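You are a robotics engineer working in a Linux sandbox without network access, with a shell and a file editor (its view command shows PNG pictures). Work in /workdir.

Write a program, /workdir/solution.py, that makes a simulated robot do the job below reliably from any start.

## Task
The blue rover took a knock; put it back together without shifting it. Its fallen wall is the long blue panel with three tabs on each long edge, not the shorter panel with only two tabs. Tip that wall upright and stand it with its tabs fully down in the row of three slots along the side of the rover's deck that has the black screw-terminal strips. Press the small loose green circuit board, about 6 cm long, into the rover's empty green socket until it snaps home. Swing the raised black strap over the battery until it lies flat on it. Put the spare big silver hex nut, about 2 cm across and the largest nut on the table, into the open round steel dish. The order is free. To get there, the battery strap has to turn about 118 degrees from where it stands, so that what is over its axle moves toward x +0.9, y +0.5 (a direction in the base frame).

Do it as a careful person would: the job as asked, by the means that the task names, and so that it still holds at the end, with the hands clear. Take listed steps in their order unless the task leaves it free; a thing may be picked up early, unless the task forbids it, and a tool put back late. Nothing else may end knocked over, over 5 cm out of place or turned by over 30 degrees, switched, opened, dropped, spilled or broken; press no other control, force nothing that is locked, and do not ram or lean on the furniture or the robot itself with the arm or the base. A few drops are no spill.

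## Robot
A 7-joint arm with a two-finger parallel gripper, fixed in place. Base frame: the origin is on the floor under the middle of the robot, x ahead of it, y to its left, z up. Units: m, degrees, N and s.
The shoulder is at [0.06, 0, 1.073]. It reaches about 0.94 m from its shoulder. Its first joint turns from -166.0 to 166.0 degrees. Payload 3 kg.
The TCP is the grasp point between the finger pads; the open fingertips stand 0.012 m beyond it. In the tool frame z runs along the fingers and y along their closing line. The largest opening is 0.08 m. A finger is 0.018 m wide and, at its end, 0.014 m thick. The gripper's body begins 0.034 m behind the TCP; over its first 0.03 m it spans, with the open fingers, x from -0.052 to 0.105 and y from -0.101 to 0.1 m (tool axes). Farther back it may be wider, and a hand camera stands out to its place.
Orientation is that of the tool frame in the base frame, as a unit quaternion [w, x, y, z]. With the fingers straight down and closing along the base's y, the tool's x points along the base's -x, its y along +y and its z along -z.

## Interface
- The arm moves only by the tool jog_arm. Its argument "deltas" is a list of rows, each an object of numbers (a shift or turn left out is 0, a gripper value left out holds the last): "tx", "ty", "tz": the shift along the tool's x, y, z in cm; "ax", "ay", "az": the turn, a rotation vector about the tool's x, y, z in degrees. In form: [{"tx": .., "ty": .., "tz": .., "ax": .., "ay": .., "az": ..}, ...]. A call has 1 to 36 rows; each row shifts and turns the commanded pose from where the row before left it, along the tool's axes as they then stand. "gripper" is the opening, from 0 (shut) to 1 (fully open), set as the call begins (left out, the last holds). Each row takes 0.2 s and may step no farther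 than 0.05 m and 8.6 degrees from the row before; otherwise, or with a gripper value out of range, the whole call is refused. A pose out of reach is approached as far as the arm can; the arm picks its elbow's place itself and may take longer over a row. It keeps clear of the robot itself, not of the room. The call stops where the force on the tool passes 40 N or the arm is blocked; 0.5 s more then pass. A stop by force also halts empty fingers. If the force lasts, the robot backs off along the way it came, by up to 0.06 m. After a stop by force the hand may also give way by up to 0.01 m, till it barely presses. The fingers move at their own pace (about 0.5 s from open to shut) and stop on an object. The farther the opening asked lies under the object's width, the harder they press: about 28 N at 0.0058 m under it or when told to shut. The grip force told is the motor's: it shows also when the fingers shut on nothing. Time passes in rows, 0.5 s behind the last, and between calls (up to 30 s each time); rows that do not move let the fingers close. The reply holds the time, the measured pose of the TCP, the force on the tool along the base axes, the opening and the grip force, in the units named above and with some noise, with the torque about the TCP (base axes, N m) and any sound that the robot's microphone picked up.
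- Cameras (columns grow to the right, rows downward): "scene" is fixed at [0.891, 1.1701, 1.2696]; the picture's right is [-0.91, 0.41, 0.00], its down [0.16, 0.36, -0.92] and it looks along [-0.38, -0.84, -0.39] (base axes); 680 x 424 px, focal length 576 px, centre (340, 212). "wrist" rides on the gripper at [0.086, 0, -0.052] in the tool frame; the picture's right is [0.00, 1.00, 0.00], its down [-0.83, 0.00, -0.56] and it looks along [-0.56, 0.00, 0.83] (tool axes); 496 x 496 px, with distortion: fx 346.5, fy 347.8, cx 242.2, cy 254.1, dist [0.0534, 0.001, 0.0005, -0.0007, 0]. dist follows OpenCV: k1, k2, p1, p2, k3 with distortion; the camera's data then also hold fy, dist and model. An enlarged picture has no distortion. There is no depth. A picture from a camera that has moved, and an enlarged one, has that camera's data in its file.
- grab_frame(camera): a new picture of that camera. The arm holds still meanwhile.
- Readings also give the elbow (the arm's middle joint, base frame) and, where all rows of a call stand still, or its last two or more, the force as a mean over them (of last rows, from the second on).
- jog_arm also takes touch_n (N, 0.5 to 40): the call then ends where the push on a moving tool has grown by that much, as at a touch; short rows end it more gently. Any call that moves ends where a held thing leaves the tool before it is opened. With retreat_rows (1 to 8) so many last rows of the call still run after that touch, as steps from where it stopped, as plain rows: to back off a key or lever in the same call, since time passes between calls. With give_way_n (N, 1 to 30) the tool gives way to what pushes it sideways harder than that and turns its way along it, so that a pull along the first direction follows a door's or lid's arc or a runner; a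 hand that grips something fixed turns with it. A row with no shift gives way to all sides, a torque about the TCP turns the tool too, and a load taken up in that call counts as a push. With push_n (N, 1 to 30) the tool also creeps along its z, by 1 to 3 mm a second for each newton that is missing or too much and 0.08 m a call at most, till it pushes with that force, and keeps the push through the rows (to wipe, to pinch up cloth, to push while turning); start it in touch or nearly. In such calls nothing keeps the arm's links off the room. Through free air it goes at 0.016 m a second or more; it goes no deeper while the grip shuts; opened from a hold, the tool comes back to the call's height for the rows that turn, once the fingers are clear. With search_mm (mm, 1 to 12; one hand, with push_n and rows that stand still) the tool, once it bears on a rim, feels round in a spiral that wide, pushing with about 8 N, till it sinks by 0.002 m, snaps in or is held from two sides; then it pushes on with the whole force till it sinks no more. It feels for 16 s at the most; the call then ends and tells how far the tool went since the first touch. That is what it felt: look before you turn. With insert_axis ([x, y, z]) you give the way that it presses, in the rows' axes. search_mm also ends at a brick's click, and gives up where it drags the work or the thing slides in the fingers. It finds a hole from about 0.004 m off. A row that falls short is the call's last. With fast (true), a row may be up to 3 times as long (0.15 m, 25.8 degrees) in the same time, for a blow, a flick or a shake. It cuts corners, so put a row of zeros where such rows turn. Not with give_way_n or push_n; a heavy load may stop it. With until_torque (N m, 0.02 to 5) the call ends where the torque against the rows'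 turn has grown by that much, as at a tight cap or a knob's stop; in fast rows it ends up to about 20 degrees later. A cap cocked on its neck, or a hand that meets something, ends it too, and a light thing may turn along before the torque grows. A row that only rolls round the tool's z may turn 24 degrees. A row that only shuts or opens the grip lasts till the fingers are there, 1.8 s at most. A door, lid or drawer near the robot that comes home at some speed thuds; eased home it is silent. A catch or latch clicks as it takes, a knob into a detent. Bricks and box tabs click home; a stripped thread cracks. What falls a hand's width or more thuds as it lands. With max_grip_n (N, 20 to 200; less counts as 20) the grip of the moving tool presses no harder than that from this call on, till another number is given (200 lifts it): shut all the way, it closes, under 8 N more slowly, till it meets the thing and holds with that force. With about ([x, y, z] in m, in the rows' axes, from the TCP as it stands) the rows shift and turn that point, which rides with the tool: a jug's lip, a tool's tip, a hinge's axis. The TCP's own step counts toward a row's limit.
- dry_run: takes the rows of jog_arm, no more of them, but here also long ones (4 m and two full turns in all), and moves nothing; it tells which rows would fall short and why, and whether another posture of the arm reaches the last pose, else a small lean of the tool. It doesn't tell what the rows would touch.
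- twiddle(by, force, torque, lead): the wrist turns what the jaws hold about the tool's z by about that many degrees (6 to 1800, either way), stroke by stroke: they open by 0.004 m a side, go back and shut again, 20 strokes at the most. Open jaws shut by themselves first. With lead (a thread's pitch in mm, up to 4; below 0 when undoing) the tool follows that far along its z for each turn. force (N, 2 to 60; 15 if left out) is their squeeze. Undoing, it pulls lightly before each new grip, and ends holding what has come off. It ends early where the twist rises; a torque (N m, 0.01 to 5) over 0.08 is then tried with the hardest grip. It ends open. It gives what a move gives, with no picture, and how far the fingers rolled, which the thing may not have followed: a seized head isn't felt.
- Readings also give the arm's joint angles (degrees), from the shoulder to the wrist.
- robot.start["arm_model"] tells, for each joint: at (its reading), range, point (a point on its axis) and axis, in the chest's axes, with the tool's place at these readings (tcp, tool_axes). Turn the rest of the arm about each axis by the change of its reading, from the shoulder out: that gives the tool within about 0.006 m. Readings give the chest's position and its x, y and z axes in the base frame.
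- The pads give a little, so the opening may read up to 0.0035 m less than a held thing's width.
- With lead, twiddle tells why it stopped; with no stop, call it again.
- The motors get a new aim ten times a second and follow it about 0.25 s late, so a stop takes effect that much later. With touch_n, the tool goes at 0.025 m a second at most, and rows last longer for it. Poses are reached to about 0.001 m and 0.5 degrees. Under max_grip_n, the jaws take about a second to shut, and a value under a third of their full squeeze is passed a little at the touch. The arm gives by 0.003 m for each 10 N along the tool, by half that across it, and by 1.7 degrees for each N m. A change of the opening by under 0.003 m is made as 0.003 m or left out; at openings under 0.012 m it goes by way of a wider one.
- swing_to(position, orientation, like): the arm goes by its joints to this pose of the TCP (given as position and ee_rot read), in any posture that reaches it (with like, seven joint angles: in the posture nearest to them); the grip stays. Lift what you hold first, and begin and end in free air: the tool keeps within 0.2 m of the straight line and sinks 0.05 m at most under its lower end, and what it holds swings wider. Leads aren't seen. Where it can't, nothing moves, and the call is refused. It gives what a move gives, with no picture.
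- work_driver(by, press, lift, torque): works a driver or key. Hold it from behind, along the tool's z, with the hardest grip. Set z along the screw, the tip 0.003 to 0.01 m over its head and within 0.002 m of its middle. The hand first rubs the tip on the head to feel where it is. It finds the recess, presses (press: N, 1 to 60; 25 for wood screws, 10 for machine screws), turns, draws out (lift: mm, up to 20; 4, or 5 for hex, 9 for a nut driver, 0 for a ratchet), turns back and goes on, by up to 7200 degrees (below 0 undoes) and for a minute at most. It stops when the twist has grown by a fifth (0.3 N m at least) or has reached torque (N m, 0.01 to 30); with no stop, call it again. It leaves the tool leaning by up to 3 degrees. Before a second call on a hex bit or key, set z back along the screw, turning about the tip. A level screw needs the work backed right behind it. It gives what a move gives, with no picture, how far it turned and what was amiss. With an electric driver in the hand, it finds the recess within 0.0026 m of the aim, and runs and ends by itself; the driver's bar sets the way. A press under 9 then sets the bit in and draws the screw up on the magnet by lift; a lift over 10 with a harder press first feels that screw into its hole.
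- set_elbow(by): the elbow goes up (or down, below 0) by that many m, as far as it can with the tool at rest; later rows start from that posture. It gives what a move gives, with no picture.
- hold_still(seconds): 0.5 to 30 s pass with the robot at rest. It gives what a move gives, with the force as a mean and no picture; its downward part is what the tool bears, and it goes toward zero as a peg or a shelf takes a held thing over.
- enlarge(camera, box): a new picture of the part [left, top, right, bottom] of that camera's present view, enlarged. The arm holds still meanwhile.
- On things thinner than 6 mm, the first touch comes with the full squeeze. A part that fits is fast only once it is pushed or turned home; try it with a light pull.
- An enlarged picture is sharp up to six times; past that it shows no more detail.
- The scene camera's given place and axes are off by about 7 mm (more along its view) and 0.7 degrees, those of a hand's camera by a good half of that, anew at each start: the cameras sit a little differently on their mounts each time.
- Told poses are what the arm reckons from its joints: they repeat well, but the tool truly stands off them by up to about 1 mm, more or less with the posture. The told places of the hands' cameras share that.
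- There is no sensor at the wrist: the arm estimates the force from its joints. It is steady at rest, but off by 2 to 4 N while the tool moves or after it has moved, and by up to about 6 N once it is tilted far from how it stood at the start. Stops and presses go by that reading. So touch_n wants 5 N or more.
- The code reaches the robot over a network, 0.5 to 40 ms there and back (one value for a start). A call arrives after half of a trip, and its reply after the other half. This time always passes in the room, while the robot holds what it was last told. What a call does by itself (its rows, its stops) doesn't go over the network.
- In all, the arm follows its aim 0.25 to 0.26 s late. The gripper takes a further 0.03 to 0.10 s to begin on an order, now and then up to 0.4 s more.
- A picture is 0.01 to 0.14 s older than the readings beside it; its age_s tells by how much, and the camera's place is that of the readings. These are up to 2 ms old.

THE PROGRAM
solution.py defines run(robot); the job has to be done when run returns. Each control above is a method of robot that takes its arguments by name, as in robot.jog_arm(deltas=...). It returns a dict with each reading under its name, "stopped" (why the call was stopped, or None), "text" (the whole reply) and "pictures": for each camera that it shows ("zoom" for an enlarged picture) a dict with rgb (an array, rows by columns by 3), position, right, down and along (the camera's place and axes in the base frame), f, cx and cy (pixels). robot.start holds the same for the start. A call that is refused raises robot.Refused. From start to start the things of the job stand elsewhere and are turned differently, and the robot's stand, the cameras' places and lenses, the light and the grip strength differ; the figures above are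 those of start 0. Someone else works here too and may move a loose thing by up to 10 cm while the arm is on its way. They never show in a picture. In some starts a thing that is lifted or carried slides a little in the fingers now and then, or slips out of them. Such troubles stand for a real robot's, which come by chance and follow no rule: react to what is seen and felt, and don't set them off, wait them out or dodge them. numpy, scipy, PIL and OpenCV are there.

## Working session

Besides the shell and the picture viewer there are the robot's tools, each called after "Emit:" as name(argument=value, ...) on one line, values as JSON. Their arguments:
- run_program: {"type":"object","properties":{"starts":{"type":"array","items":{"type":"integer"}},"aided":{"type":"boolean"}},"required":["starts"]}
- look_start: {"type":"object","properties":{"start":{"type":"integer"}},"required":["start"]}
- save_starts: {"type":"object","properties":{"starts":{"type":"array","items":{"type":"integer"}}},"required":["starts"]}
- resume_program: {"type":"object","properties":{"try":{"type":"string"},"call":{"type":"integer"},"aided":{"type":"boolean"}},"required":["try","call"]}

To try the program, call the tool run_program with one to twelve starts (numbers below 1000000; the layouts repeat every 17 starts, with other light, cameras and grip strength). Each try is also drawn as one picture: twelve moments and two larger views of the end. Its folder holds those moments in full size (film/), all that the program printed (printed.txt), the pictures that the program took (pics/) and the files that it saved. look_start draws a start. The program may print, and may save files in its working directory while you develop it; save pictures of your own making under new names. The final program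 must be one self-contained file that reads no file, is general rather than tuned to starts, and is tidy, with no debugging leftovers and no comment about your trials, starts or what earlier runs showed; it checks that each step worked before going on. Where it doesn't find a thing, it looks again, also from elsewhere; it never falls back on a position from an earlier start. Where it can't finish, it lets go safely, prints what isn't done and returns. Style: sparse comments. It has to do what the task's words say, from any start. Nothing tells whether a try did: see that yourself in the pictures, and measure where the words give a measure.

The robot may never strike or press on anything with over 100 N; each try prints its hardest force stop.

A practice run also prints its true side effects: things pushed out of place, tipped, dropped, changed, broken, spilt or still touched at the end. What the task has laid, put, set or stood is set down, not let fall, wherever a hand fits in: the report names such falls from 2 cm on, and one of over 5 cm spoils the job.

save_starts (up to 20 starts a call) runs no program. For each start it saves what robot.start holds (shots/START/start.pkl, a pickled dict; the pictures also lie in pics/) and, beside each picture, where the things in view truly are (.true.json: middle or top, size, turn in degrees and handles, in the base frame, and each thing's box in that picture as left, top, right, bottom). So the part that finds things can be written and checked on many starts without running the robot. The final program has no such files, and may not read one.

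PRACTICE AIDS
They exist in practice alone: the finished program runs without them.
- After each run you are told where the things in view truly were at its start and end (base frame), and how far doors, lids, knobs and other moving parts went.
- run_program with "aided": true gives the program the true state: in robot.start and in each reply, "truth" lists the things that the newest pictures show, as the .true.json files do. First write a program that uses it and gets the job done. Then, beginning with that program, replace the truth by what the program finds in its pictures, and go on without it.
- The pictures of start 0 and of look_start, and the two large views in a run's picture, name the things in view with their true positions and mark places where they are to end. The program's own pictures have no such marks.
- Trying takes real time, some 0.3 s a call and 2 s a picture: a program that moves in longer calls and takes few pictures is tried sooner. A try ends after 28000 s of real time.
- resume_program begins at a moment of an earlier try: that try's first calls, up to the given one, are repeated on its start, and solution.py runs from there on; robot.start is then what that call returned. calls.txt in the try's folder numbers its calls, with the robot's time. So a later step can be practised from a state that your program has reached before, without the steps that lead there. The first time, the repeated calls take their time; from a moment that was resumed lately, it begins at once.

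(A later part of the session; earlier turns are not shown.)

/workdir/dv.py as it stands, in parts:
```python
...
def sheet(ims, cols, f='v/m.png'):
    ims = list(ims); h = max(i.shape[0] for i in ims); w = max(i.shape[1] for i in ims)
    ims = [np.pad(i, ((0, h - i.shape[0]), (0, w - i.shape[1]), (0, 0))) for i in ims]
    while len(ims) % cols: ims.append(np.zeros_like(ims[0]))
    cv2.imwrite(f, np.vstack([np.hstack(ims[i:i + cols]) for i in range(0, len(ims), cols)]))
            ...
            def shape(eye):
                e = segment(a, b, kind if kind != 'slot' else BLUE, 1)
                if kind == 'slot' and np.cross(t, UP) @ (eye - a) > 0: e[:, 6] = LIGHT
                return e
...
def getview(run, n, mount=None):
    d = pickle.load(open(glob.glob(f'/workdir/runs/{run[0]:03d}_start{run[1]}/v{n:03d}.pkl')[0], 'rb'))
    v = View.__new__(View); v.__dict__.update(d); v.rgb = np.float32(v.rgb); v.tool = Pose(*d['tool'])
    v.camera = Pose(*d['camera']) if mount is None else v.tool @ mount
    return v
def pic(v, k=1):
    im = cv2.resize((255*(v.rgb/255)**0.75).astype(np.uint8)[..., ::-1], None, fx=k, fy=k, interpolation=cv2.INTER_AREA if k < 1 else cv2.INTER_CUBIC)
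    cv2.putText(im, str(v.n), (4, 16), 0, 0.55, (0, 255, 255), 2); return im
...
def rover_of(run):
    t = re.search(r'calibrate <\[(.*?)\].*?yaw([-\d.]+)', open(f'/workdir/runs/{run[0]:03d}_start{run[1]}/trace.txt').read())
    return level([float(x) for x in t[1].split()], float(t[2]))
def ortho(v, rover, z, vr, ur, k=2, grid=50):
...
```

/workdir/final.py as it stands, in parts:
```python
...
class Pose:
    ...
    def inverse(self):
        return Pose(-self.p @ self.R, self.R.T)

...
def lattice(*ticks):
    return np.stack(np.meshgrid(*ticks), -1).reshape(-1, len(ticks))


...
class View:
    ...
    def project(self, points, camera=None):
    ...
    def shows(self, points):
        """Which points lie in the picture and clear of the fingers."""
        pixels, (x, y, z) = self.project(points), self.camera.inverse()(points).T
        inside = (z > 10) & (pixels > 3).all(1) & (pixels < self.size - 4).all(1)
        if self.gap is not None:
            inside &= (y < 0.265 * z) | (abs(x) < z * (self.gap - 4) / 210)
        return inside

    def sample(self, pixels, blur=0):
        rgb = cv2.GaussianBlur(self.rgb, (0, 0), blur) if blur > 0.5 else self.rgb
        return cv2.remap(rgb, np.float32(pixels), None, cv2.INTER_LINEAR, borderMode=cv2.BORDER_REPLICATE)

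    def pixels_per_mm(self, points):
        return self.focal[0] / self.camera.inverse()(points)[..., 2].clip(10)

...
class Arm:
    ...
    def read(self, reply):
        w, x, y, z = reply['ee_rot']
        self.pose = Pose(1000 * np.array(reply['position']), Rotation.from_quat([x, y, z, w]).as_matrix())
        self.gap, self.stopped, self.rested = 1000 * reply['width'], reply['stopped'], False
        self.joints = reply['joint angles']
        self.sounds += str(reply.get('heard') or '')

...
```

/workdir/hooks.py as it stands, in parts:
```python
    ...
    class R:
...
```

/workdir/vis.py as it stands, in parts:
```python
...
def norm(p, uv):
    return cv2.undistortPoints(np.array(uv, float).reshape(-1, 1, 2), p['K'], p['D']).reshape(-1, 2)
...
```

Emit:
run_program(starts=[0,2,3,4,5,6,7,8], aided=true)

```text
start 0: the program ran to its end; ended at 219 s after 163 calls; force stops 0; side effects: none; picture: runs/037_start0/film.png
truly, at the start (base frame, m): slotted wall panel middle [0.269, 0.518, 0.746], turned -60.0 degrees; far deck slots top [0.508, 0.282, 0.812], turned 120.0 degrees; rover chassis middle [0.574, 0.429, 0.805], turned 120.0 degrees; battery strap middle [0.61, 0.269, 0.88], turned to 120.0 degrees (shut -3.0, open 170.0); nut middle [0.403, 0.615, 0.744], turned 135.0 degrees; steel parts dish middle [0.322, 0.7, 0.752], turned -138.0 degrees; work lamp switch middle [0.113, 0.585, 0.774], slid to 0.008 (shut 0.0, open 0.008); work lamp cord middle [0.077, 0.701, 0.754]
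truly, at the end (base frame, m): slotted wall panel middle [0.269, 0.518, 0.746], turned -60.0 degrees; rover chassis middle [0.575, 0.429, 0.805], turned 120.0 degrees; battery strap middle [0.651, 0.293, 0.852], turned to -0.4 degrees (shut -3.0, open 170.0); nut middle [0.403, 0.615, 0.744], turned 135.0 degrees; steel parts dish middle [0.322, 0.7, 0.752], turned -138.0 degrees; controller module middle [0.641, 0.411, 0.849], turned 120.0 degrees; reverse switch middle [0.588, 0.39, 0.837], slid to 0.0 (shut 0.0, open 0.003); caster nut middle [0.602, 0.425, 0.827], turned 120.0 degrees; light switch middle [0.585, 0.388, 0.837], slid to 0.0 (shut 0.0, open 0.003); test button middle [0.577, 0.404, 0.835], slid to -0.0 (shut 0.0, open 0.001); caster nut middle [0.553, 0.397, 0.827], turned 120.0 degrees; rover battery middle [0.636, 0.307, 0.839], turned 120.0 degrees; motor nut middle [0.732, 0.328, 0.827], turned 120.0 degrees; timber stand middle [0.63, 0.321, 0.776], turned 120.0 degrees; motor nut middle [0.595, 0.254, 0.827], turned 120.0 degrees; drive wheel middle [0.764, 0.33, 0.778], turned to 0.0 degrees (shut 0.0, open 360.0)
truly, parts that move: battery strap turns from -3 (shut) to 170 (open) degrees: 120 at the start, -0.4 to 120 on the way, -0.4 at the end; work lamp switch slides from 0 (shut) to 8 (open) mm: 8 at the start, 8 to 8 on the way, 8 at the end; drive wheel turns from 0 (shut) to 360 (open) degrees: 0 at the start, 0 to 0 on the way, 0 at the end; drive wheel turns from 0 (shut) to 360 (open) degrees: 0 at the start, 0 to 0 on the way, 0 at the end; drive wheel turns from 0 (shut) to 360 (open) degrees: 0 at the start, 0 to 0 on the way, 0 at the end; test button slides from 0 (shut) to 1 (open) mm: -0 at the start, -0 to -0 on the way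, -0 at the end; reverse switch slides from 0 (shut) to 3 (open) mm: 0 at the start, 0 to 0 on the way, 0 at the end; light switch slides from 0 (shut) to 3 (open) mm: 0 at the start, 0 to 0 on the way, 0 at the end
lay_board [ 78.7 258.6 -84.2] z [0. 0. 1.]
T: forced drop of board at 161 [128. 154.  57.]
 board True [ 82.5 232.3 -84.3] z [0.01 0.   1.  ] true (array([ 82.9, 232.2, -83.3]), 65, 0)
drag_board [ 82.5 232.3 -84.3] z [0.01 0.   1.  ]
 board True [ 82.6 243.3 -85.3] z [0.01 0.   1.  ] true (array([ 82.3, 243. , -83.3]), 65, 0)
lay_board [ 82.2 243.3 -84.2] z [0. 0. 1.]
 board True [179.6  45.   22.6] z [0.01 0.01 1.  ] true (array([179.9,  44. ,  24.7]), 90, 0)
None

start 2: the program ran to its end; ended at 463 s after 596 calls; force stops 0; side effects: none; picture: runs/037_start2/film.png
truly, at the start (base frame, m): slotted wall panel middle [0.198, 0.518, 0.746], turned -60.0 degrees; rover chassis middle [0.504, 0.429, 0.805], turned 120.0 degrees; battery strap middle [0.54, 0.269, 0.88], turned to 120.0 degrees (shut -3.0, open 170.0); nut middle [0.332, 0.615, 0.744], turned 135.0 degrees; steel parts dish middle [0.283, 0.72, 0.752], turned -36.0 degrees; motor nut middle [0.517, 0.214, 0.827], turned 120.0 degrees; motor nut middle [0.503, 0.241, 0.827], turned 120.0 degrees; motor nut middle [0.54, 0.226, 0.827], turned 120.0 degrees; motor nut middle [0.524, 0.254, 0.827], turned 120.0 degrees; drive wheel middle [0.484, 0.212, 0.778], turned to 0.0 degrees (shut 0.0, open 360.0); balance board middle [0.59, 0.032, 0.744], turned 135.0 degrees; balance wire middle [0.622, 0.156, 0.798]; balance wire middle [0.625, 0.157, 0.799]; balance wire middle [0.627, 0.158, 0.798]; balance wire middle [0.63, 0.16, 0.798]; balance board lead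 middle [0.624, 0.003, 0.746]
truly, at the end (base frame, m): slotted wall panel middle [0.198, 0.518, 0.746], turned -60.0 degrees; rover chassis middle [0.504, 0.429, 0.805], turned 120.0 degrees; battery strap middle [0.58, 0.293, 0.852], turned to -0.4 degrees (shut -3.0, open 170.0); nut middle [0.332, 0.615, 0.744], turned 135.0 degrees; steel parts dish middle [0.283, 0.72, 0.752], turned -36.0 degrees; main switch middle [0.845, 0.152, 0.774], slid to 0.0 (shut 0.0, open 0.01); battery return lead middle [0.675, 0.166, 0.796]; battery power lead middle [0.666, 0.16, 0.799]; switch box middle [0.831, 0.166, 0.755], turned 135.0 degrees; cell button middle [0.822, 0.066, 0.759], slid to -0.0 (shut 0.0, open 0.002); balance wire middle [0.63, 0.16, 0.798]; start button middle [0.704, 0.013, 0.788], slid to -0.0 (shut 0.0, open 0.002); balance wire middle [0.627, 0.158, 0.798]; balance wire middle [0.625, 0.157, 0.799]; balance wire middle [0.622, 0.156, 0.798]; charger mode switch middle [0.733, -0.016, 0.789], slid to 0.0 (shut 0.0, open 0.01)
truly, parts that move: battery strap turns from -3 (shut) to 170 (open) degrees: 120 at the start, -0.4 to 120 on the way, -0.4 at the end; drive wheel turns from 0 (shut) to 360 (open) degrees: 0 at the start, 0 to 0 on the way, 0 at the end; test button slides from 0 (shut) to 1 (open) mm: -0 at the start, -0 to -0 on the way, -0 at the end; brass wool slides from 0 (shut) to 11 (open) mm: -0 at the start, -0 to -0 on the way, -0 at the end; work lamp switch slides from 0 (shut) to 8 (open) mm: 8 at the start, 8 to 8 on the way, 8 at the end; reverse switch slides from 0 (shut) to 3 (open) mm: 0 at the start, 0 to 0 on the way, 0 at the end; light switch slides from 0 (shut) to 3 (open) mm: 0 at the start, 0 to 0 on the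 way, 0 at the end; glue gun switch slides from 0 (shut) to 8 (open) mm: 0 at the start, 0 to 0 on the way, 0 at the end
lay_board [ 78.7 258.7 -84.2] z [0. 0. 1.]
T: forced drop of board at 154 [132. 147.  58.]
 board True [103.5 110.1 -35.9] z [0.4  0.61 0.68] true (array([ 91.6, 115.2, -82.4]), -87, 0)
level_board [103.5 110.1 -35.9] z [0.4  0.61 0.68]
T: there is no way to the board [131.  29.  86.]
 board False [103.5 110.1 -35.9] z [0.4  0.61 0.68] true (array([ 91.6, 115.2, -82.4]), -87, 0)
T: the board was not found [ 232. -307.  218.]
 board False [103.5 110.1 -35.9] z [0.4  0.61 0.68] true (array([ 91.6, 115.2, -82.4]), -87, 0)
T: the board was not found [ 231. -308.  217.]
 board False [103.5 110.1 -35.9] z [0.4  0.61 0.68] true (array([ 91.6, 115.2, -82.4]), -87, 0)
T: the board was not found [ 230. -308.  217.]
 board False [103.5 110.1 -35.9] z [0.4  0.61 0.68] true (array([ 91.6, 115.2, -82.4]), -87, 0)
T: the board was not found [ 232. -308.  216.]
 board False [103.5 110.1 -35.9] z [0.4  0.61 0.68] true (array([ 91.6, 115.2, -82.4]), -87, 0)
T: the board was not found [ 231. -307.  217.]
 board False [103.5 110.1 -35.9] z [0.4  0.61 0.68] true (array([ 91.6, 115.2, -82.4]), -87, 0)
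T: the board was not found [ 231. -308.  216.]
the board was not found

start 3: the program ran to its end; ended at 243 s after 265 calls; force stops 0; side effects: none; picture: runs/037_start3/film.png
truly, at the start (base frame, m): slotted wall panel middle [0.269, 0.447, 0.746], turned -60.0 degrees; far deck slots top [0.508, 0.211, 0.812], turned 120.0 degrees; rover chassis middle [0.574, 0.358, 0.805], turned 120.0 degrees; battery strap middle [0.61, 0.198, 0.88], turned to 120.0 degrees (shut -3.0, open 170.0); nut middle [0.403, 0.544, 0.744], turned 135.0 degrees; steel parts dish middle [0.359, 0.651, 0.752], turned -41.0 degrees; work lamp switch middle [0.113, 0.515, 0.774], slid to 0.008 (shut 0.0, open 0.008); alcohol pad tin middle [0.184, 0.651, 0.749], turned 135.0 degrees; work lamp cord middle [0.077, 0.63, 0.754]; work lamp plug middle [-0.002, 0.641, 0.782], turned 135.0 degrees; brass wool middle [0.17, 0.735, 0.76], slid to -0.0 (shut 0.0, open 0.011); brass wool pot middle [0.17, 0.735, 0.752], turned 135.0 degrees; nail brush middle [0.297, 0.735, 0.757], turned -155.0 degrees; soldering station plug middle [-0.076, 0.716, 0.782], turned 135.0 degrees; controller module middle [0.446, 0.474, 0.742], turned 135.0 degrees; wire offcut middle [0.379, 0.716, 0.741], turned -116.0 degrees
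truly, at the end (base frame, m): slotted wall panel middle [0.269, 0.447, 0.746], turned -60.0 degrees; far deck slots top [0.508, 0.211, 0.812], turned 120.0 degrees; rover chassis middle [0.575, 0.358, 0.805], turned 120.0 degrees; battery strap middle [0.651, 0.222, 0.852], turned to -0.4 degrees (shut -3.0, open 170.0); nut middle [0.403, 0.544, 0.744], turned 135.0 degrees; steel parts dish middle [0.359, 0.651, 0.752], turned -41.0 degrees; test button middle [0.577, 0.333, 0.835], slid to -0.0 (shut 0.0, open 0.001); caster nut middle [0.553, 0.326, 0.827], turned 120.0 degrees; controller module middle [0.458, 0.466, 0.742], turned 37.0 degrees; rover battery middle [0.636, 0.236, 0.839], turned 120.0 degrees; timber stand middle [0.63, 0.251, 0.776], turned 120.0 degrees; mandrel card middle [0.713, 0.511, 0.742], turned 136.0 degrees; cutting bit card middle [0.735, 0.468, 0.743], turned 136.0 degrees; cordless glue gun middle [0.719, 0.605, 0.754], turned 96.0 degrees; glue gun switch middle [0.716, 0.624, 0.773], slid to 0.0 (shut 0.0, open 0.008); glue gun trigger middle [0.717, 0.601, 0.755], slid to -0.0 (shut 0.0, open 0.008)
truly, parts that move: battery strap turns from -3 (shut) to 170 (open) degrees: 120 at the start, -0.4 to 120 on the way, -0.4 at the end; work lamp switch slides from 0 (shut) to 8 (open) mm: 8 at the start, 8 to 8 on the way, 8 at the end; brass wool slides from 0 (shut) to 11 (open) mm: -0 at the start, -0 to -0 on the way, -0 at the end; drive wheel turns from 0 (shut) to 360 (open) degrees: 0 at the start, 0 to 0 on the way, 0 at the end; drive wheel turns from 0 (shut) to 360 (open) degrees: 0 at the start, 0 to 0 on the way, 0 at the end; drive wheel turns from 0 (shut) to 360 (open) degrees: 0 at the start, 0 to 0 on the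 way, 0 at the end; test button slides from 0 (shut) to 1 (open) mm: -0 at the start, -0 to -0 on the way, -0 at the end; reverse switch slides from 0 (shut) to 3 (open) mm: 0 at the start, 0 to 0 on the way, 0 at the end
lay_board [ 81.1 258.6 -84.2] z [0. 0. 1.]
T: a move ended early (stopped in row 22: the held thing left the tool; t [138. 130.  58.]
 board True [ 88.1 235.4 -83.8] z [ 0.   -0.04  1.  ] true (array([ 89.1, 234.7, -82.4]), 7, 0)
drag_board [ 88.1 235.4 -83.8] z [ 0.   -0.04  1.  ]
 board True [ 87.1 245.  -84.7] z [ 0.   -0.04  1.  ] true (array([ 87.2, 245.2, -82.4]), 6, 0)
lay_board [ 86.9 245.1 -84.2] z [0. 0. 1.]
T: there is no way to the board [ 98. 205. 209.]
 board True [ 87.3 245.3 -84.1] z [ 0.01 -0.04  1.  ] true (array([ 87.2, 245.2, -82.4]), 6, 0)
lay_board [ 87.4 244.5 -84.2] z [0. 0. 1.]
T: there is no way to the board [ 99. 206. 210.]
 board True [ 87.3 245.2 -83.7] z [ 0.01 -0.04  1.  ] true (array([ 87.2, 245.2, -82.4]), 6, 0)
lay_board [ 87.6 245.4 -84.2] z [0. 0. 1.]
T: there is no way to the board [ 98. 205. 209.]
 board True [ 87.3 245.5 -84. ] z [ 0.01 -0.04  1.  ] true (array([ 87.2, 245.2, -82.4]), 6, 0)
lay_board [ 87.5 245.3 -84.2] z [0. 0. 1.]
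T: there is no way to the board [ 98. 206. 209.]
 board True [ 87.5 245.4 -84.2] z [ 0.01 -0.03  1.  ] true (array([ 87.2, 245.2, -82.4]), 6, 0)
lay_board [ 87.6 245.  -84.2] z [0. 0. 1.]
T: there is no way to the board [ 98. 205. 209.]
 board True [ 87.3 245.1 -84.6] z [ 0.01 -0.03  1.  ] true (array([ 87.2, 245.2, -82.4]), 6, 0)
lay_board [ 87.6 245.4 -84.2] z [0. 0. 1.]
T: there is no way to the board [ 98. 206. 210.]
there is no way to the board

start 4: the program ran to its end; ended at 441 s after 491 calls; force stops 0; side effects: module tipped; picture: runs/037_start4/film.png
truly, at the start (base frame, m): slotted wall panel middle [0.269, 0.447, 0.746], turned -60.0 degrees; rover chassis middle [0.574, 0.358, 0.805], turned 120.0 degrees; battery strap middle [0.61, 0.198, 0.88], turned to 120.0 degrees (shut -3.0, open 170.0); nut middle [0.403, 0.544, 0.744], turned 135.0 degrees; steel parts dish middle [0.324, 0.622, 0.752], turned 137.0 degrees; motor nut middle [0.587, 0.143, 0.827], turned 120.0 degrees; motor nut middle [0.611, 0.155, 0.827], turned 120.0 degrees; motor nut middle [0.573, 0.17, 0.827], turned 120.0 degrees; motor nut middle [0.595, 0.183, 0.827], turned 120.0 degrees; drive wheel middle [0.555, 0.142, 0.778], turned to 0.0 degrees (shut 0.0, open 360.0); balance wire middle [0.693, 0.085, 0.798]; balance wire middle [0.696, 0.086, 0.799]; balance wire middle [0.698, 0.088, 0.798]; balance wire middle [0.701, 0.089, 0.798]; rover battery middle [0.636, 0.236, 0.839], turned 120.0 degrees; balance board middle [0.661, -0.039, 0.744], turned 135.0 degrees
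truly, at the end (base frame, m): slotted wall panel middle [0.269, 0.447, 0.746], turned -60.0 degrees; rover chassis middle [0.575, 0.359, 0.805], turned 120.0 degrees; battery strap middle [0.651, 0.222, 0.852], turned to -0.4 degrees (shut -3.0, open 170.0); nut middle [0.403, 0.544, 0.744], turned 135.0 degrees; steel parts dish middle [0.324, 0.622, 0.752], turned 137.0 degrees; battery power lead middle [0.737, 0.089, 0.799]; battery return lead middle [0.746, 0.095, 0.796]; start button middle [0.774, -0.057, 0.788], slid to -0.0 (shut 0.0, open 0.002); balance wire middle [0.701, 0.089, 0.798]; balance wire middle [0.698, 0.088, 0.798]; charger mode switch middle [0.804, -0.087, 0.789], slid to 0.0 (shut 0.0, open 0.01); balance wire middle [0.696, 0.086, 0.799]; balance wire middle [0.693, 0.085, 0.798]; main switch middle [0.916, 0.081, 0.774], slid to 0.0 (shut 0.0, open 0.01); charge current dial middle [0.834, -0.115, 0.793], turned to 0.0 degrees (shut 0.0, open 180.0); cell button middle [0.893, -0.005, 0.759], slid to -0.0 (shut 0.0, open 0.002)
truly, parts that move: battery strap turns from -3 (shut) to 170 (open) degrees: 120 at the start, -0.4 to 120 on the way, -0.4 at the end; drive wheel turns from 0 (shut) to 360 (open) degrees: 0 at the start, 0 to 0 on the way, 0 at the end; test button slides from 0 (shut) to 1 (open) mm: -0 at the start, -0 to -0 on the way, -0 at the end; brass wool slides from 0 (shut) to 11 (open) mm: -0 at the start, -0 to -0 on the way, -0 at the end; reverse switch slides from 0 (shut) to 3 (open) mm: 0 at the start, 0 to 0 on the way, 0 at the end; light switch slides from 0 (shut) to 3 (open) mm: -0 at the start, -0 to -0 on the way, 0 at the end; work lamp switch slides from 0 (shut) to 8 (open) mm: 8 at the start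, 8 to 8 on the way, 8 at the end; glue gun trigger slides from 0 (shut) to 8 (open) mm: -0 at the start, -0 to -0 on the way, -0 at the end
lay_board [ 77.4 257.7 -84.2] z [0. 0. 1.]
T: forced drop of board at 57 [177.  50.  58.]
 board True [165.4  61.9  34.9] z [-0.24 -0.35  0.91] true (array([165.6,  61.2,  36.7]), 105, 25)
level_board [165.4  61.9  34.9] z [-0.24 -0.35  0.91]
T: something is in the way at the board [165.  63.  57.]
 board True [164.8  60.6  34.4] z [-0.25 -0.33  0.91] true (array([165.1,  60.4,  35.7]), 105, 25)
level_board [164.8  60.6  34.4] z [-0.25 -0.33  0.91]
T: the board is not in the fingers [165.  60.  42.]
 board False [165.4  60.2  31.9] z [-0.25 -0.33  0.91] true (array([167.4,  54.4,  39.7]), 95, 82)
T: the board was not found [ 186. -312.  224.]
 board False [165.4  60.2  31.9] z [-0.25 -0.33  0.91] true (array([167.4,  54.4,  39.7]), 95, 82)
T: the board was not found [ 187. -314.  225.]
 board True [164.4 -10.    3.6] z [ 0.95 -0.09  0.31] true (array([167.4,  54.4,  39.7]), 95, 82)
level_board [164.4 -10.    3.6] z [ 0.95 -0.09  0.31]
T: something is in the way at the board [165. -10.  35.]
 board False [164.4 -10.    3.6] z [ 0.95 -0.09  0.31] true (array([169.4,  49.8,  38.7]), 90, 72)
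T: the board was not found [ 186. -313.  224.]
 board False [164.4 -10.    3.6] z [ 0.95 -0.09  0.31] true (array([169.4,  49.8,  38.7]), 90, 72)
T: the board was not found [ 186. -315.  222.]
the board was not found

start 5: the program ran to its end; ended at 228 s after 190 calls; force stops 1, the hardest at 40 N; side effects: none; picture: runs/037_start5/film.png
truly, at the start (base frame, m): slotted wall panel middle [0.234, 0.482, 0.746], turned -60.0 degrees; rover chassis middle [0.539, 0.393, 0.805], turned 120.0 degrees; battery strap middle [0.575, 0.234, 0.88], turned to 120.0 degrees (shut -3.0, open 170.0); nut middle [0.368, 0.58, 0.744], turned 135.0 degrees; steel parts dish middle [0.32, 0.685, 0.752], turned 142.0 degrees; motor nut middle [0.552, 0.179, 0.827], turned 120.0 degrees; motor nut middle [0.538, 0.205, 0.827], turned 120.0 degrees; motor nut middle [0.575, 0.19, 0.827], turned 120.0 degrees; motor nut middle [0.559, 0.219, 0.827], turned 120.0 degrees; drive wheel middle [0.52, 0.177, 0.778], turned to 0.0 degrees (shut 0.0, open 360.0); balance wire middle [0.657, 0.121, 0.798]; balance wire middle [0.66, 0.121, 0.799]; balance board middle [0.626, -0.004, 0.744], turned 135.0 degrees; balance wire middle [0.663, 0.123, 0.798]; balance wire middle [0.665, 0.124, 0.798]; balance board lead middle [0.66, -0.032, 0.746]
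truly, at the end (base frame, m): slotted wall panel middle [0.234, 0.482, 0.746], turned -60.0 degrees; rover chassis middle [0.539, 0.394, 0.805], turned 120.0 degrees; battery strap middle [0.616, 0.257, 0.852], turned to -0.4 degrees (shut -3.0, open 170.0); nut middle [0.368, 0.58, 0.744], turned 135.0 degrees; steel parts dish middle [0.32, 0.685, 0.752], turned 142.0 degrees; controller module middle [0.605, 0.376, 0.849], turned 120.0 degrees; reverse switch middle [0.553, 0.354, 0.837], slid to 0.0 (shut 0.0, open 0.003); caster nut middle [0.566, 0.389, 0.827], turned 120.0 degrees; light switch middle [0.55, 0.353, 0.837], slid to -0.0 (shut 0.0, open 0.003); test button middle [0.542, 0.369, 0.835], slid to -0.0 (shut 0.0, open 0.001); caster nut middle [0.518, 0.361, 0.827], turned 120.0 degrees; rover battery middle [0.6, 0.271, 0.839], turned 120.0 degrees; motor nut middle [0.697, 0.293, 0.827], turned 120.0 degrees; timber stand middle [0.595, 0.286, 0.776], turned 120.0 degrees; motor nut middle [0.559, 0.219, 0.827], turned 120.0 degrees; drive wheel middle [0.729, 0.295, 0.778], turned to 0.0 degrees (shut 0.0, open 360.0)
truly, parts that move: battery strap turns from -3 (shut) to 170 (open) degrees: 120 at the start, -0.4 to 120 on the way, -0.4 at the end; drive wheel turns from 0 (shut) to 360 (open) degrees: 0 at the start, 0 to 0 on the way, 0 at the end; test button slides from 0 (shut) to 1 (open) mm: -0 at the start, -0 to -0 on the way, -0 at the end; work lamp switch slides from 0 (shut) to 8 (open) mm: 8 at the start, 8 to 8 on the way, 8 at the end; reverse switch slides from 0 (shut) to 3 (open) mm: 0 at the start, 0 to 0 on the way, 0 at the end; light switch slides from 0 (shut) to 3 (open) mm: 0 at the start, 0 to 0 on the way, -0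 at the end; brass wool slides from 0 (shut) to 11 (open) mm: -0 at the start, -0 to -0 on the way, -0 at the end; glue gun trigger slides from 0 (shut) to 8 (open) mm: -0 at the start, -0 to -0 on the way, -0 at the end
lay_board [ 77.3 258.7 -84.2] z [0. 0. 1.]
T: forced drop of board at 195 [111. 187.  57.]
 board True [106.  199.5 -84.3] z [ 0.01 -0.    1.  ] true (array([105.9, 198. , -82.4]), 99, 0)
drag_board [106.  199.5 -84.3] z [ 0.01 -0.    1.  ]
T: a move ended early (stopped in row 8: the force on the tool passed its [ 84. 258. -72.]
 board True [100.2 214.7 -84.7] z [0.01 0.   1.  ] true (array([ 99.7, 213.2, -82.4]), 98, 0)
drag_board [100.2 214.7 -84.7] z [0.01 0.   1.  ]
 board True [ 88.5 238.2 -83.7] z [0.02 0.   1.  ] true (array([ 88.3, 237.3, -82.4]), 98, 0)
lay_board [ 88.7 238.  -84.2] z [0. 0. 1.]
 board True [179.3  45.2  23. ] z [ 0.01 -0.    1.  ] true (array([179. ,  43.9,  25.6]), 90, 0)
None

start 6: the program ran to its end; ended at 233 s after 238 calls; force stops 7, the hardest at 40 N; side effects: none; picture: runs/037_start6/film.png
truly, at the start (base frame, m): slotted wall panel middle [0.269, 0.447, 0.746], turned -60.0 degrees; far deck slots top [0.508, 0.211, 0.812], turned 120.0 degrees; rover chassis middle [0.574, 0.358, 0.805], turned 120.0 degrees; battery strap middle [0.61, 0.198, 0.88], turned to 120.0 degrees (shut -3.0, open 170.0); nut middle [0.403, 0.544, 0.744], turned 135.0 degrees; steel parts dish middle [0.34, 0.633, 0.752], turned 50.0 degrees; rover battery middle [0.636, 0.236, 0.839], turned 120.0 degrees; motor nut middle [0.573, 0.17, 0.827], turned 120.0 degrees; motor nut middle [0.595, 0.183, 0.827], turned 120.0 degrees; motor nut middle [0.587, 0.143, 0.827], turned 120.0 degrees; motor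 nut middle [0.611, 0.155, 0.827], turned 120.0 degrees; timber stand middle [0.63, 0.251, 0.776], turned 120.0 degrees; drive wheel middle [0.555, 0.142, 0.778], turned to 0.0 degrees (shut 0.0, open 360.0); motor nut middle [0.708, 0.245, 0.827], turned 120.0 degrees; motor nut middle [0.732, 0.258, 0.827], turned 120.0 degrees; motor nut middle [0.724, 0.218, 0.827], turned 120.0 degrees
truly, at the end (base frame, m): slotted wall panel middle [0.269, 0.447, 0.746], turned -60.0 degrees; rover chassis middle [0.575, 0.358, 0.805], turned 120.0 degrees; battery strap middle [0.651, 0.222, 0.852], turned to -0.4 degrees (shut -3.0, open 170.0); nut middle [0.403, 0.544, 0.744], turned 135.0 degrees; steel parts dish middle [0.34, 0.633, 0.752], turned 50.0 degrees; controller module middle [0.533, 0.495, 0.746], turned -113.0 degrees; rover battery middle [0.636, 0.236, 0.839], turned 120.0 degrees; mandrel card middle [0.713, 0.511, 0.742], turned 136.0 degrees; timber stand middle [0.63, 0.251, 0.776], turned 120.0 degrees; cutting bit card middle [0.735, 0.468, 0.743], turned 136.0 degrees; zip bag middle [0.777, 0.419, 0.742], its own corners [[0.822, 0.436, 0.74], [0.789, 0.465, 0.74], [0.732, 0.402, 0.74], [0.763, 0.374, 0.74]], 100% lying open; cordless glue gun middle [0.719, 0.605, 0.754], turned 96.0 degrees; glue gun trigger middle [0.717, 0.601, 0.755], slid to -0.0 (shut 0.0, open 0.008); hook-and-loop roll middle [0.768, 0.542, 0.747], turned 135.0 degrees; glue gun switch middle [0.716, 0.624, 0.773], slid to 0.0 (shut 0.0, open 0.008); drive wheel middle [0.764, 0.259, 0.778], turned to 0.0 degrees (shut 0.0, open 360.0)
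truly, parts that move: battery strap turns from -3 (shut) to 170 (open) degrees: 120 at the start, -0.4 to 120 on the way, -0.4 at the end; drive wheel turns from 0 (shut) to 360 (open) degrees: 0 at the start, 0 to 0 on the way, 0 at the end; test button slides from 0 (shut) to 1 (open) mm: -0 at the start, -0 to -0 on the way, -0 at the end; brass wool slides from 0 (shut) to 11 (open) mm: -0 at the start, -0 to -0 on the way, -0 at the end; reverse switch slides from 0 (shut) to 3 (open) mm: 0 at the start, 0 to 0 on the way, 0 at the end; light switch slides from 0 (shut) to 3 (open) mm: 0 at the start, 0 to 0 on the way, 0 at the end; work lamp switch slides from 0 (shut) to 8 (open) mm: 8 at the start, 8 to 8 on the way, 8 at the end; glue gun trigger slides from 0 (shut) to 8 (open) mm: -0 at the start, -0 to -0 on the way, -0 at the end
lay_board [ 78.8 258.1 -84.2] z [0. 0. 1.]
T: forced drop of board at 128 [144. 121.  58.]
T: a move ended early (stopped in row 13: the force on the tool passed it [184. 152.  53.]
T: a move ended early (stopped in row 13: the force on the tool passed it [185. 152.  53.]
T: a move ended early (stopped in row 13: the force on the tool passed it [184. 151.  55.]
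T: a move ended early (stopped in row 13: the force on the tool passed it [185. 153.  53.]
T: a move ended early (stopped in row 13: the force on the tool passed it [186. 153.  53.]
T: a move ended early (stopped in row 13: the force on the tool passed it [186. 153.  53.]
T: a move ended early (stopped in row 13: the force on the tool passed it [186. 154.  52.]
a move ended early (stopped in row 13: the force on the tool passed its limit at 40 N (the readings are from after the stop); the commanded pose is now the measured one)

start 7: the program ran to its end; ended at 320 s after 278 calls; force stops 3, the hardest at 40 N; side effects: none; picture: runs/037_start7/film.png
truly, at the start (base frame, m): slotted wall panel middle [0.198, 0.447, 0.746], turned -60.0 degrees; far deck slots top [0.438, 0.211, 0.812], turned 120.0 degrees; rover chassis middle [0.504, 0.358, 0.805], turned 120.0 degrees; battery strap middle [0.54, 0.198, 0.88], turned to 120.0 degrees (shut -3.0, open 170.0); nut middle [0.332, 0.544, 0.744], turned 135.0 degrees; steel parts dish middle [0.238, 0.606, 0.752], turned -43.0 degrees; motor nut middle [0.503, 0.17, 0.827], turned 120.0 degrees; motor nut middle [0.517, 0.143, 0.827], turned 120.0 degrees; motor nut middle [0.524, 0.183, 0.827], turned 120.0 degrees; motor nut middle [0.54, 0.155, 0.827], turned 120.0 degrees; rover battery middle [0.565, 0.236, 0.839], turned 120.0 degrees; drive wheel middle [0.484, 0.142, 0.778], turned to 0.0 degrees (shut 0.0, open 360.0); caster nut middle [0.482, 0.326, 0.827], turned 120.0 degrees; balance wire middle [0.622, 0.085, 0.798]; motor nut middle [0.637, 0.245, 0.827], turned 120.0 degrees; balance wire middle [0.625, 0.086, 0.799]
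truly, at the end (base frame, m): slotted wall panel middle [0.198, 0.447, 0.746], turned -60.0 degrees; rover chassis middle [0.505, 0.359, 0.805], turned 120.0 degrees; battery strap middle [0.58, 0.222, 0.852], turned to -0.4 degrees (shut -3.0, open 170.0); nut middle [0.332, 0.544, 0.744], turned 135.0 degrees; steel parts dish middle [0.238, 0.606, 0.752], turned -43.0 degrees; controller module middle [0.517, 0.393, 0.836], turned 120.0 degrees; caster nut middle [0.532, 0.354, 0.827], turned 120.0 degrees; test button middle [0.507, 0.334, 0.835], slid to -0.0 (shut 0.0, open 0.001); reverse switch middle [0.518, 0.319, 0.837], slid to 0.0 (shut 0.0, open 0.003); light switch middle [0.515, 0.318, 0.837], slid to 0.0 (shut 0.0, open 0.003); rover battery middle [0.565, 0.236, 0.839], turned 120.0 degrees; timber stand middle [0.56, 0.251, 0.776], turned 120.0 degrees; mandrel card middle [0.642, 0.511, 0.742], turned 136.0 degrees; cutting bit card middle [0.664, 0.468, 0.743], turned 136.0 degrees; zip bag middle [0.706, 0.419, 0.742], its own corners [[0.751, 0.436, 0.74], [0.718, 0.465, 0.74], [0.661, 0.402, 0.74], [0.693, 0.374, 0.74]], 100% lying open; drive wheel middle [0.694, 0.258, 0.778], turned to 0.0 degrees (shut 0.0, open 360.0)
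truly, parts that move: battery strap turns from -3 (shut) to 170 (open) degrees: 120 at the start, -0.4 to 120 on the way, -0.4 at the end; drive wheel turns from 0 (shut) to 360 (open) degrees: 0 at the start, 0 to 0 on the way, 0 at the end; test button slides from 0 (shut) to 1 (open) mm: -0 at the start, -0 to -0 on the way, -0 at the end; work lamp switch slides from 0 (shut) to 8 (open) mm: 8 at the start, 8 to 8 on the way, 8 at the end; tape hook slides from 0 (shut) to 58 (open) mm: -0 at the start, -0 to -0 on the way, -0 at the end; reverse switch slides from 0 (shut) to 3 (open) mm: 0 at the start, 0 to 0 on the way, 0 at the end; light switch slides from 0 (shut) to 3 (open) mm: 0 at the start, 0 to 0 on the way, 0 at the end; brass wool slides from 0 (shut) to 11 (open) mm: -0 at the start, -0 to -0 on the way, -0 at the end
lay_board [ 78.9 258.8 -84.2] z [0. 0. 1.]
T: forced drop of board at 74 [169.  67.  58.]
 board True [157.8 117.3   9.4] z [0.05 0.39 0.92] true (array([158.1, 117. ,  10.8]), 90, 23)
level_board [157.8 117.3   9.4] z [0.05 0.39 0.92]
T: something is in the way at the board [158. 117.  31.]
 board True [158.8 117.3   9.9] z [0.07 0.37 0.93] true (array([158.6, 117.9,  10.8]), 90, 23)
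level_board [158.8 117.3   9.9] z [0.07 0.37 0.93]
T: something is in the way at the board [159. 118.  31.]
 board True [158.5 117.1   9.3] z [0.05 0.38 0.92] true (array([158.6, 117.9,  10.8]), 90, 23)
level_board [158.5 117.1   9.3] z [0.05 0.38 0.92]
T: a move ended early (stopped in row 21: the force on the tool passed it [158. 117.  50.]
 board True [158.8 117.3   9.2] z [0.05 0.38 0.92] true (array([158.6, 117.9,  10.8]), 90, 23)
level_board [158.8 117.3   9.2] z [0.05 0.38 0.92]
T: something is in the way at the board [157. 118.  49.]
 board True [159.2 116.9   9.4] z [0.09 0.37 0.92] true (array([159.5, 117.3,  10.8]), 90, 23)
level_board [159.2 116.9   9.4] z [0.09 0.37 0.92]
T: a move ended early (stopped in row 14: the force on the tool passed it [160. 118.  51.]
 board True [159.2 116.9   9.6] z [0.05 0.38 0.92] true (array([159.5, 117.3,  10.8]), 90, 23)
level_board [159.2 116.9   9.6] z [0.05 0.38 0.92]
T: a move ended early (stopped in row 14: the force on the tool passed it [160. 117.  50.]
 board True [159.2 116.9   9.9] z [0.06 0.38 0.92] true (array([159.5, 117.3,  10.8]), 90, 23)
level_board [159.2 116.9   9.9] z [0.06 0.38 0.92]
T: something is in the way at the board [159. 117.  50.]
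something is in the way at the board

start 8: the program ran to its end; ended at 308 s after 275 calls; force stops 5, the hardest at 46 N; side effects: bit card was pushed out of place; picture: runs/037_start8/film.png
truly, at the start (base frame, m): slotted wall panel middle [0.198, 0.447, 0.746], turned -60.0 degrees; far deck slots top [0.438, 0.211, 0.812], turned 120.0 degrees; rover chassis middle [0.504, 0.358, 0.805], turned 120.0 degrees; battery strap middle [0.54, 0.198, 0.88], turned to 120.0 degrees (shut -3.0, open 170.0); nut middle [0.332, 0.544, 0.744], turned 135.0 degrees; steel parts dish middle [0.279, 0.637, 0.752], turned -135.0 degrees; caster nut middle [0.482, 0.326, 0.827], turned 120.0 degrees; rover battery middle [0.565, 0.236, 0.839], turned 120.0 degrees; motor nut middle [0.524, 0.183, 0.827], turned 120.0 degrees; motor nut middle [0.503, 0.17, 0.827], turned 120.0 degrees; motor nut middle [0.54, 0.155, 0.827], turned 120.0 degrees; motor nut middle [0.517, 0.143, 0.827], turned 120.0 degrees; timber stand middle [0.559, 0.251, 0.776], turned 120.0 degrees; motor nut middle [0.637, 0.245, 0.827], turned 120.0 degrees; motor nut middle [0.661, 0.258, 0.827], turned 120.0 degrees; motor nut middle [0.653, 0.218, 0.827], turned 120.0 degrees
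truly, at the end (base frame, m): slotted wall panel middle [0.198, 0.447, 0.746], turned -60.0 degrees; far deck slots top [0.44, 0.225, 0.814], turned 116.0 degrees; rover chassis middle [0.516, 0.367, 0.805], turned 116.0 degrees; battery strap middle [0.583, 0.226, 0.853], turned to -0.4 degrees (shut -3.0, open 170.0); nut middle [0.332, 0.544, 0.744], turned 135.0 degrees; steel parts dish middle [0.279, 0.637, 0.752], turned -135.0 degrees; controller module middle [0.492, 0.401, 0.828], turned -142.0 degrees; test button middle [0.517, 0.342, 0.836], slid to -0.0 (shut 0.0, open 0.001); caster nut middle [0.492, 0.337, 0.828], turned 116.0 degrees; caster nut middle [0.542, 0.361, 0.827], turned 116.0 degrees; light switch middle [0.524, 0.326, 0.838], slid to 0.0 (shut 0.0, open 0.003); reverse switch middle [0.527, 0.327, 0.838], slid to 0.0 (shut 0.0, open 0.003); rover battery middle [0.569, 0.241, 0.839], turned 116.0 degrees; timber stand middle [0.559, 0.251, 0.776], turned 120.0 degrees; cutting bit card middle [0.668, 0.465, 0.743], turned 129.0 degrees; zip bag middle [0.706, 0.419, 0.742], its own corners [[0.751, 0.436, 0.74], [0.718, 0.465, 0.74], [0.661, 0.402, 0.74], [0.693, 0.374, 0.74]], 100% lying open
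truly, parts that move: battery strap turns from -3 (shut) to 170 (open) degrees: 120 at the start, -0.4 to 120 on the way, -0.4 at the end; test button slides from 0 (shut) to 1 (open) mm: -0 at the start, -0 to -0 on the way, -0 at the end; brass wool slides from 0 (shut) to 11 (open) mm: -0 at the start, -0 to -0 on the way, -0 at the end; drive wheel turns from 0 (shut) to 360 (open) degrees: 0 at the start, 0 to 0.1 on the way, 0.1 at the end; reverse switch slides from 0 (shut) to 3 (open) mm: 0 at the start, 0 to 0 on the way, 0 at the end; light switch slides from 0 (shut) to 3 (open) mm: 0 at the start, 0 to 0 on the way, 0 at the end; glue gun trigger slides from 0 (shut) to 8 (open) mm: -0 at the start, -0 to -0 on the way, -0 at the end; glue gun switch slides from 0 (shut) to 8 (open) mm: 0 at the start, 0 to 0 on the way, 0 at the end
lay_board [ 77.3 258.3 -84.2] z [0. 0. 1.]
T: forced drop of board at 90 [161.  83.  57.]
 board True [148.5 117.6  10.1] z [0.06 0.44 0.9 ] true (array([148.1, 118.2,  11.8]), 90, 26)
level_board [148.5 117.6  10.1] z [0.06 0.44 0.9 ]
T: a move ended early (stopped in row 6: the held thing left the tool; th [145. 102.  74.]
T: the rover was not where it had been [ 91.  -1. 247.]
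 board True [124.1 134.1   0.6] z [-0.    0.05  1.  ] true (array([125.1, 134.7,   1.8]), -168, 1)
lay_board [124.1 134.1   0.6] z [-0.    0.05  1.  ]
T: a move ended early (stopped in row 2: the force on the tool passed its [119. 134.  32.]
 board True [124.3 134.2   0.1] z [-0.01  0.01  1.  ] true (array([125.1, 134.7,   1.8]), -168, 1)
lay_board [124.3 134.2   0.1] z [-0.01  0.01  1.  ]
T: a move ended early (stopped in row 3: the force on the tool passed its [120. 133.  31.]
 board True [124.4 134.2   0.6] z [-0.01  0.03  1.  ] true (array([125.1, 134.7,   1.8]), -168, 1)
lay_board [124.4 134.2   0.6] z [-0.01  0.03  1.  ]
T: a move ended early (stopped in row 2: the force on the tool passed its [121. 134.  30.]
 board True [124.3 134.3   1.1] z [ 0.02 -0.01  1.  ] true (array([124.7, 133.8,   1.8]), -168, 1)
lay_board [124.3 134.3   1.1] z [ 0.02 -0.01  1.  ]
T: a move ended early (stopped in row 2: the force on the tool passed its [122. 133.  30.]
 board True [124.3 134.4   1.1] z [ 0.01 -0.01  1.  ] true (array([125.1, 134.7,   1.8]), -168, 1)
lay_board [124.3 134.4   1.1] z [ 0.01 -0.01  1.  ]
T: a move ended early (stopped in row 2: the force on the tool passed its [122. 134.  31.]
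a move ended early (stopped in row 2: the force on the tool passed its limit at 41 N (the readings are from after the stop); the commanded pose is now the measured one)
```

```bash
cd /workdir; cat > t.py <<'E'
from dv import *
import os
V=[]
for d in sorted(glob.glob('runs/037_start*'))+sorted(glob.glob('runs/036_start*')):
    run=(int(d[5:8]),int(d.split('start')[1]))
    if run==(37,8): continue
    r=rover_of(run)
    for f in sorted(glob.glob(d+'/v*.pkl'))[6:]:
        v=getview(run,int(f[-7:-4])); c=r.inverse()@v.camera
        t=c.p-c.R[:,2]*(c.p[2]-15)/c.R[2,2]
        if 60<t[0]<240 and 0<t[1]<190 and c.p[2]<300:
            v.camera=c; V.append(v)
print(len(V))
# keep distinct eyes
rng=np.random.default_rng(0); rng.shuffle(V); K=[]
for v in V:
    if sum(np.linalg.norm(v.camera.p-k.camera.p)<25 and np.linalg.norm(v.project(np.array([[150,100,10.]]))-k.project(np.array([[150,100,10.]])))<120 for k in K)<1: K.append(v)
print(len(K))
vs,us=np.arange(60,250,0.5),np.arange(190,-20,-0.5); zs=np.arange(-4,62,1.5)
cost=[];cols=[]
for v in K:
    g=np.log(v.rgb+15); v.col=v.rgb.copy()
    v.rgb=np.float32(np.dstack([g[...,0]-g[...,1],g[...,2]-g[...,1],0.5*(g[...,1]-cv2.GaussianBlur(g[...,1],(0,0),6*v.pixels_per_mm(np.array([150,100,10.]))))]))
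for z in zs:
    P=lattice(vs,us,[z]); S=[]
    for v in K:
        im=v.sample(v.project(P).reshape(len(us),len(vs),2)); im[~v.shows(P).reshape(im.shape[:2])]=np.nan; S.append(im)
    S=np.array(S); m=np.nanmedian(S,0); d=np.minimum(np.linalg.norm(S-m,axis=3),0.5)
    cost.append(cv2.GaussianBlur(np.nan_to_num(np.nanmean(d,0),nan=1),(0,0),2.5)); cols.append(m)
cost=np.array(cost); H=zs[(cost+0.0002*zs[:,None,None]).argmin(0)]
np.save('v/H.npy',H)
im=cv2.applyColorMap(np.uint8((H/60).clip(0,1)*255),cv2.COLORMAP_TURBO); im=cv2.resize(im,None,fx=2.4,fy=2.4,interpolation=cv2.INTER_NEAREST)
for a in range(70,250,20):
    for b in range(-10,190,20):
        cv2.putText(im,f'{H[int((190-b)*2),int((a-60)*2)]:.0f}',(int((a-60)*4.8)-8,int((190-b)*4.8)+4),0,0.45,(255,255,255),1)
    cv2.putText(im,str(a),(int((a-60)*4.8)-12,12),0,0.5,(0,255,255),2)
for b in range(-10,190,20): cv2.putText(im,str(b),(0,int((190-b)*4.8)+4),0,0.5,(0,255,255),2)
v=getview((33,22),0); r=rover_of((33,22))
sheet([im,ortho(v,r,25,(60,250),(-20,190),4.8,20)],2)
E
time python3 -W ignore t.py
```

```text
497
99
real	4m10.958s
user	5m8.532s
sys	0m23.889s
```

View /workdir/v/m.png

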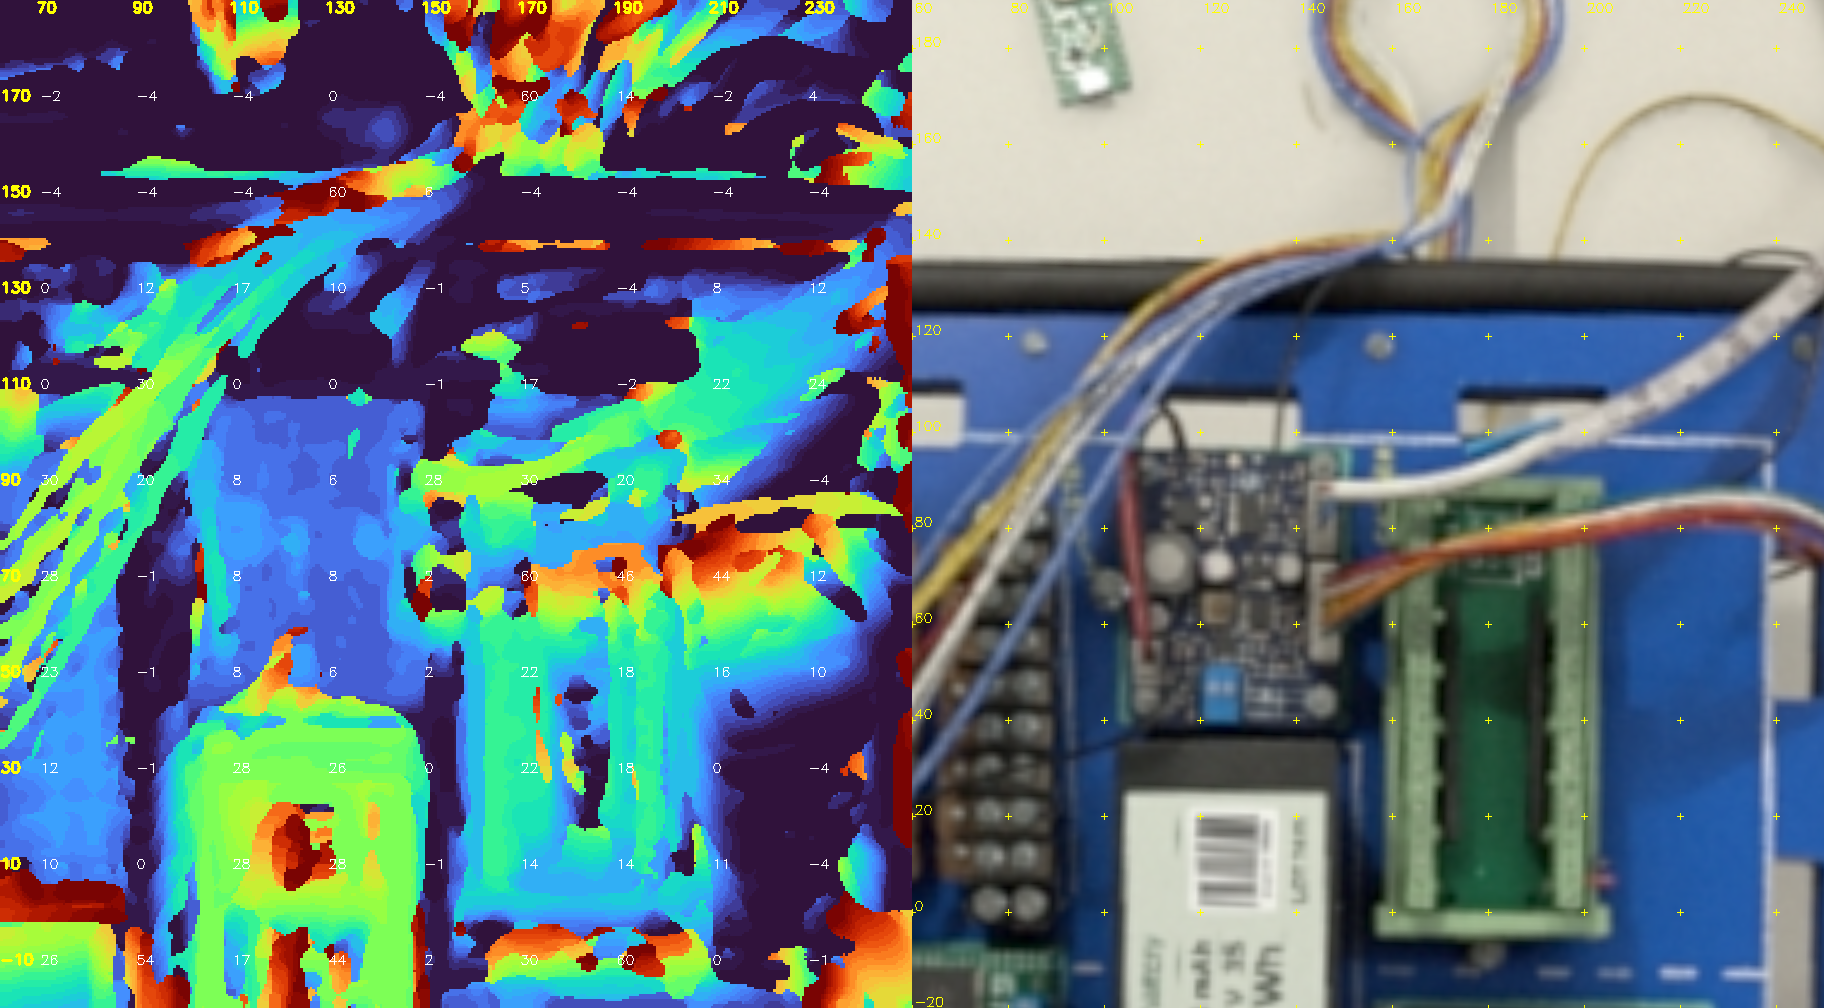

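```bash
cd /workdir; cat > t.py <<'E'
from dv import *
run=(37,0); r=rover_of(run)
W=[[(146,64,18),(152,66,34),(165,70,43),(190,75,47),(225,78,42),(250,74,32)],
   [(146,90,18),(152,90,29),(175,92,29),(205,108,22),(245,140,10)],
   [(50,45,30),(70,82,31),(92,115,26),(118,140,15),(150,153,3)]]
ims=[]
import pickle
m=None
for n in range(1,6):
    v=getview(run,n); 
    import re
    mp=[float(x) for x in re.search(r'mount \[(.*?)\]',open('runs/037_start0/trace.txt').read())[1].split()]
    v2=getview(run,12); v.camera=v.tool@(v2.tool.inverse()@v2.camera)
    k=4; im=pic(v,k)
    for w in W:
        px=np.int32((v.project(r(np.array(w,float)))+.5)*k); cv2.polylines(im,[px],False,(255,0,255),1,cv2.LINE_AA)
        for p in px: cv2.circle(im,tuple(map(int,p)),3,(0,255,0),-1)
    c=np.int32(v.project(r(np.array([[160,90,25.]])))[0]*k); c=c.clip(320,496*k-320)
    ims.append(im[c[1]-320:c[1]+320,c[0]-320:c[0]+320])
sheet(ims,3)
E
python3 t.py
```

```text
(no output)
```

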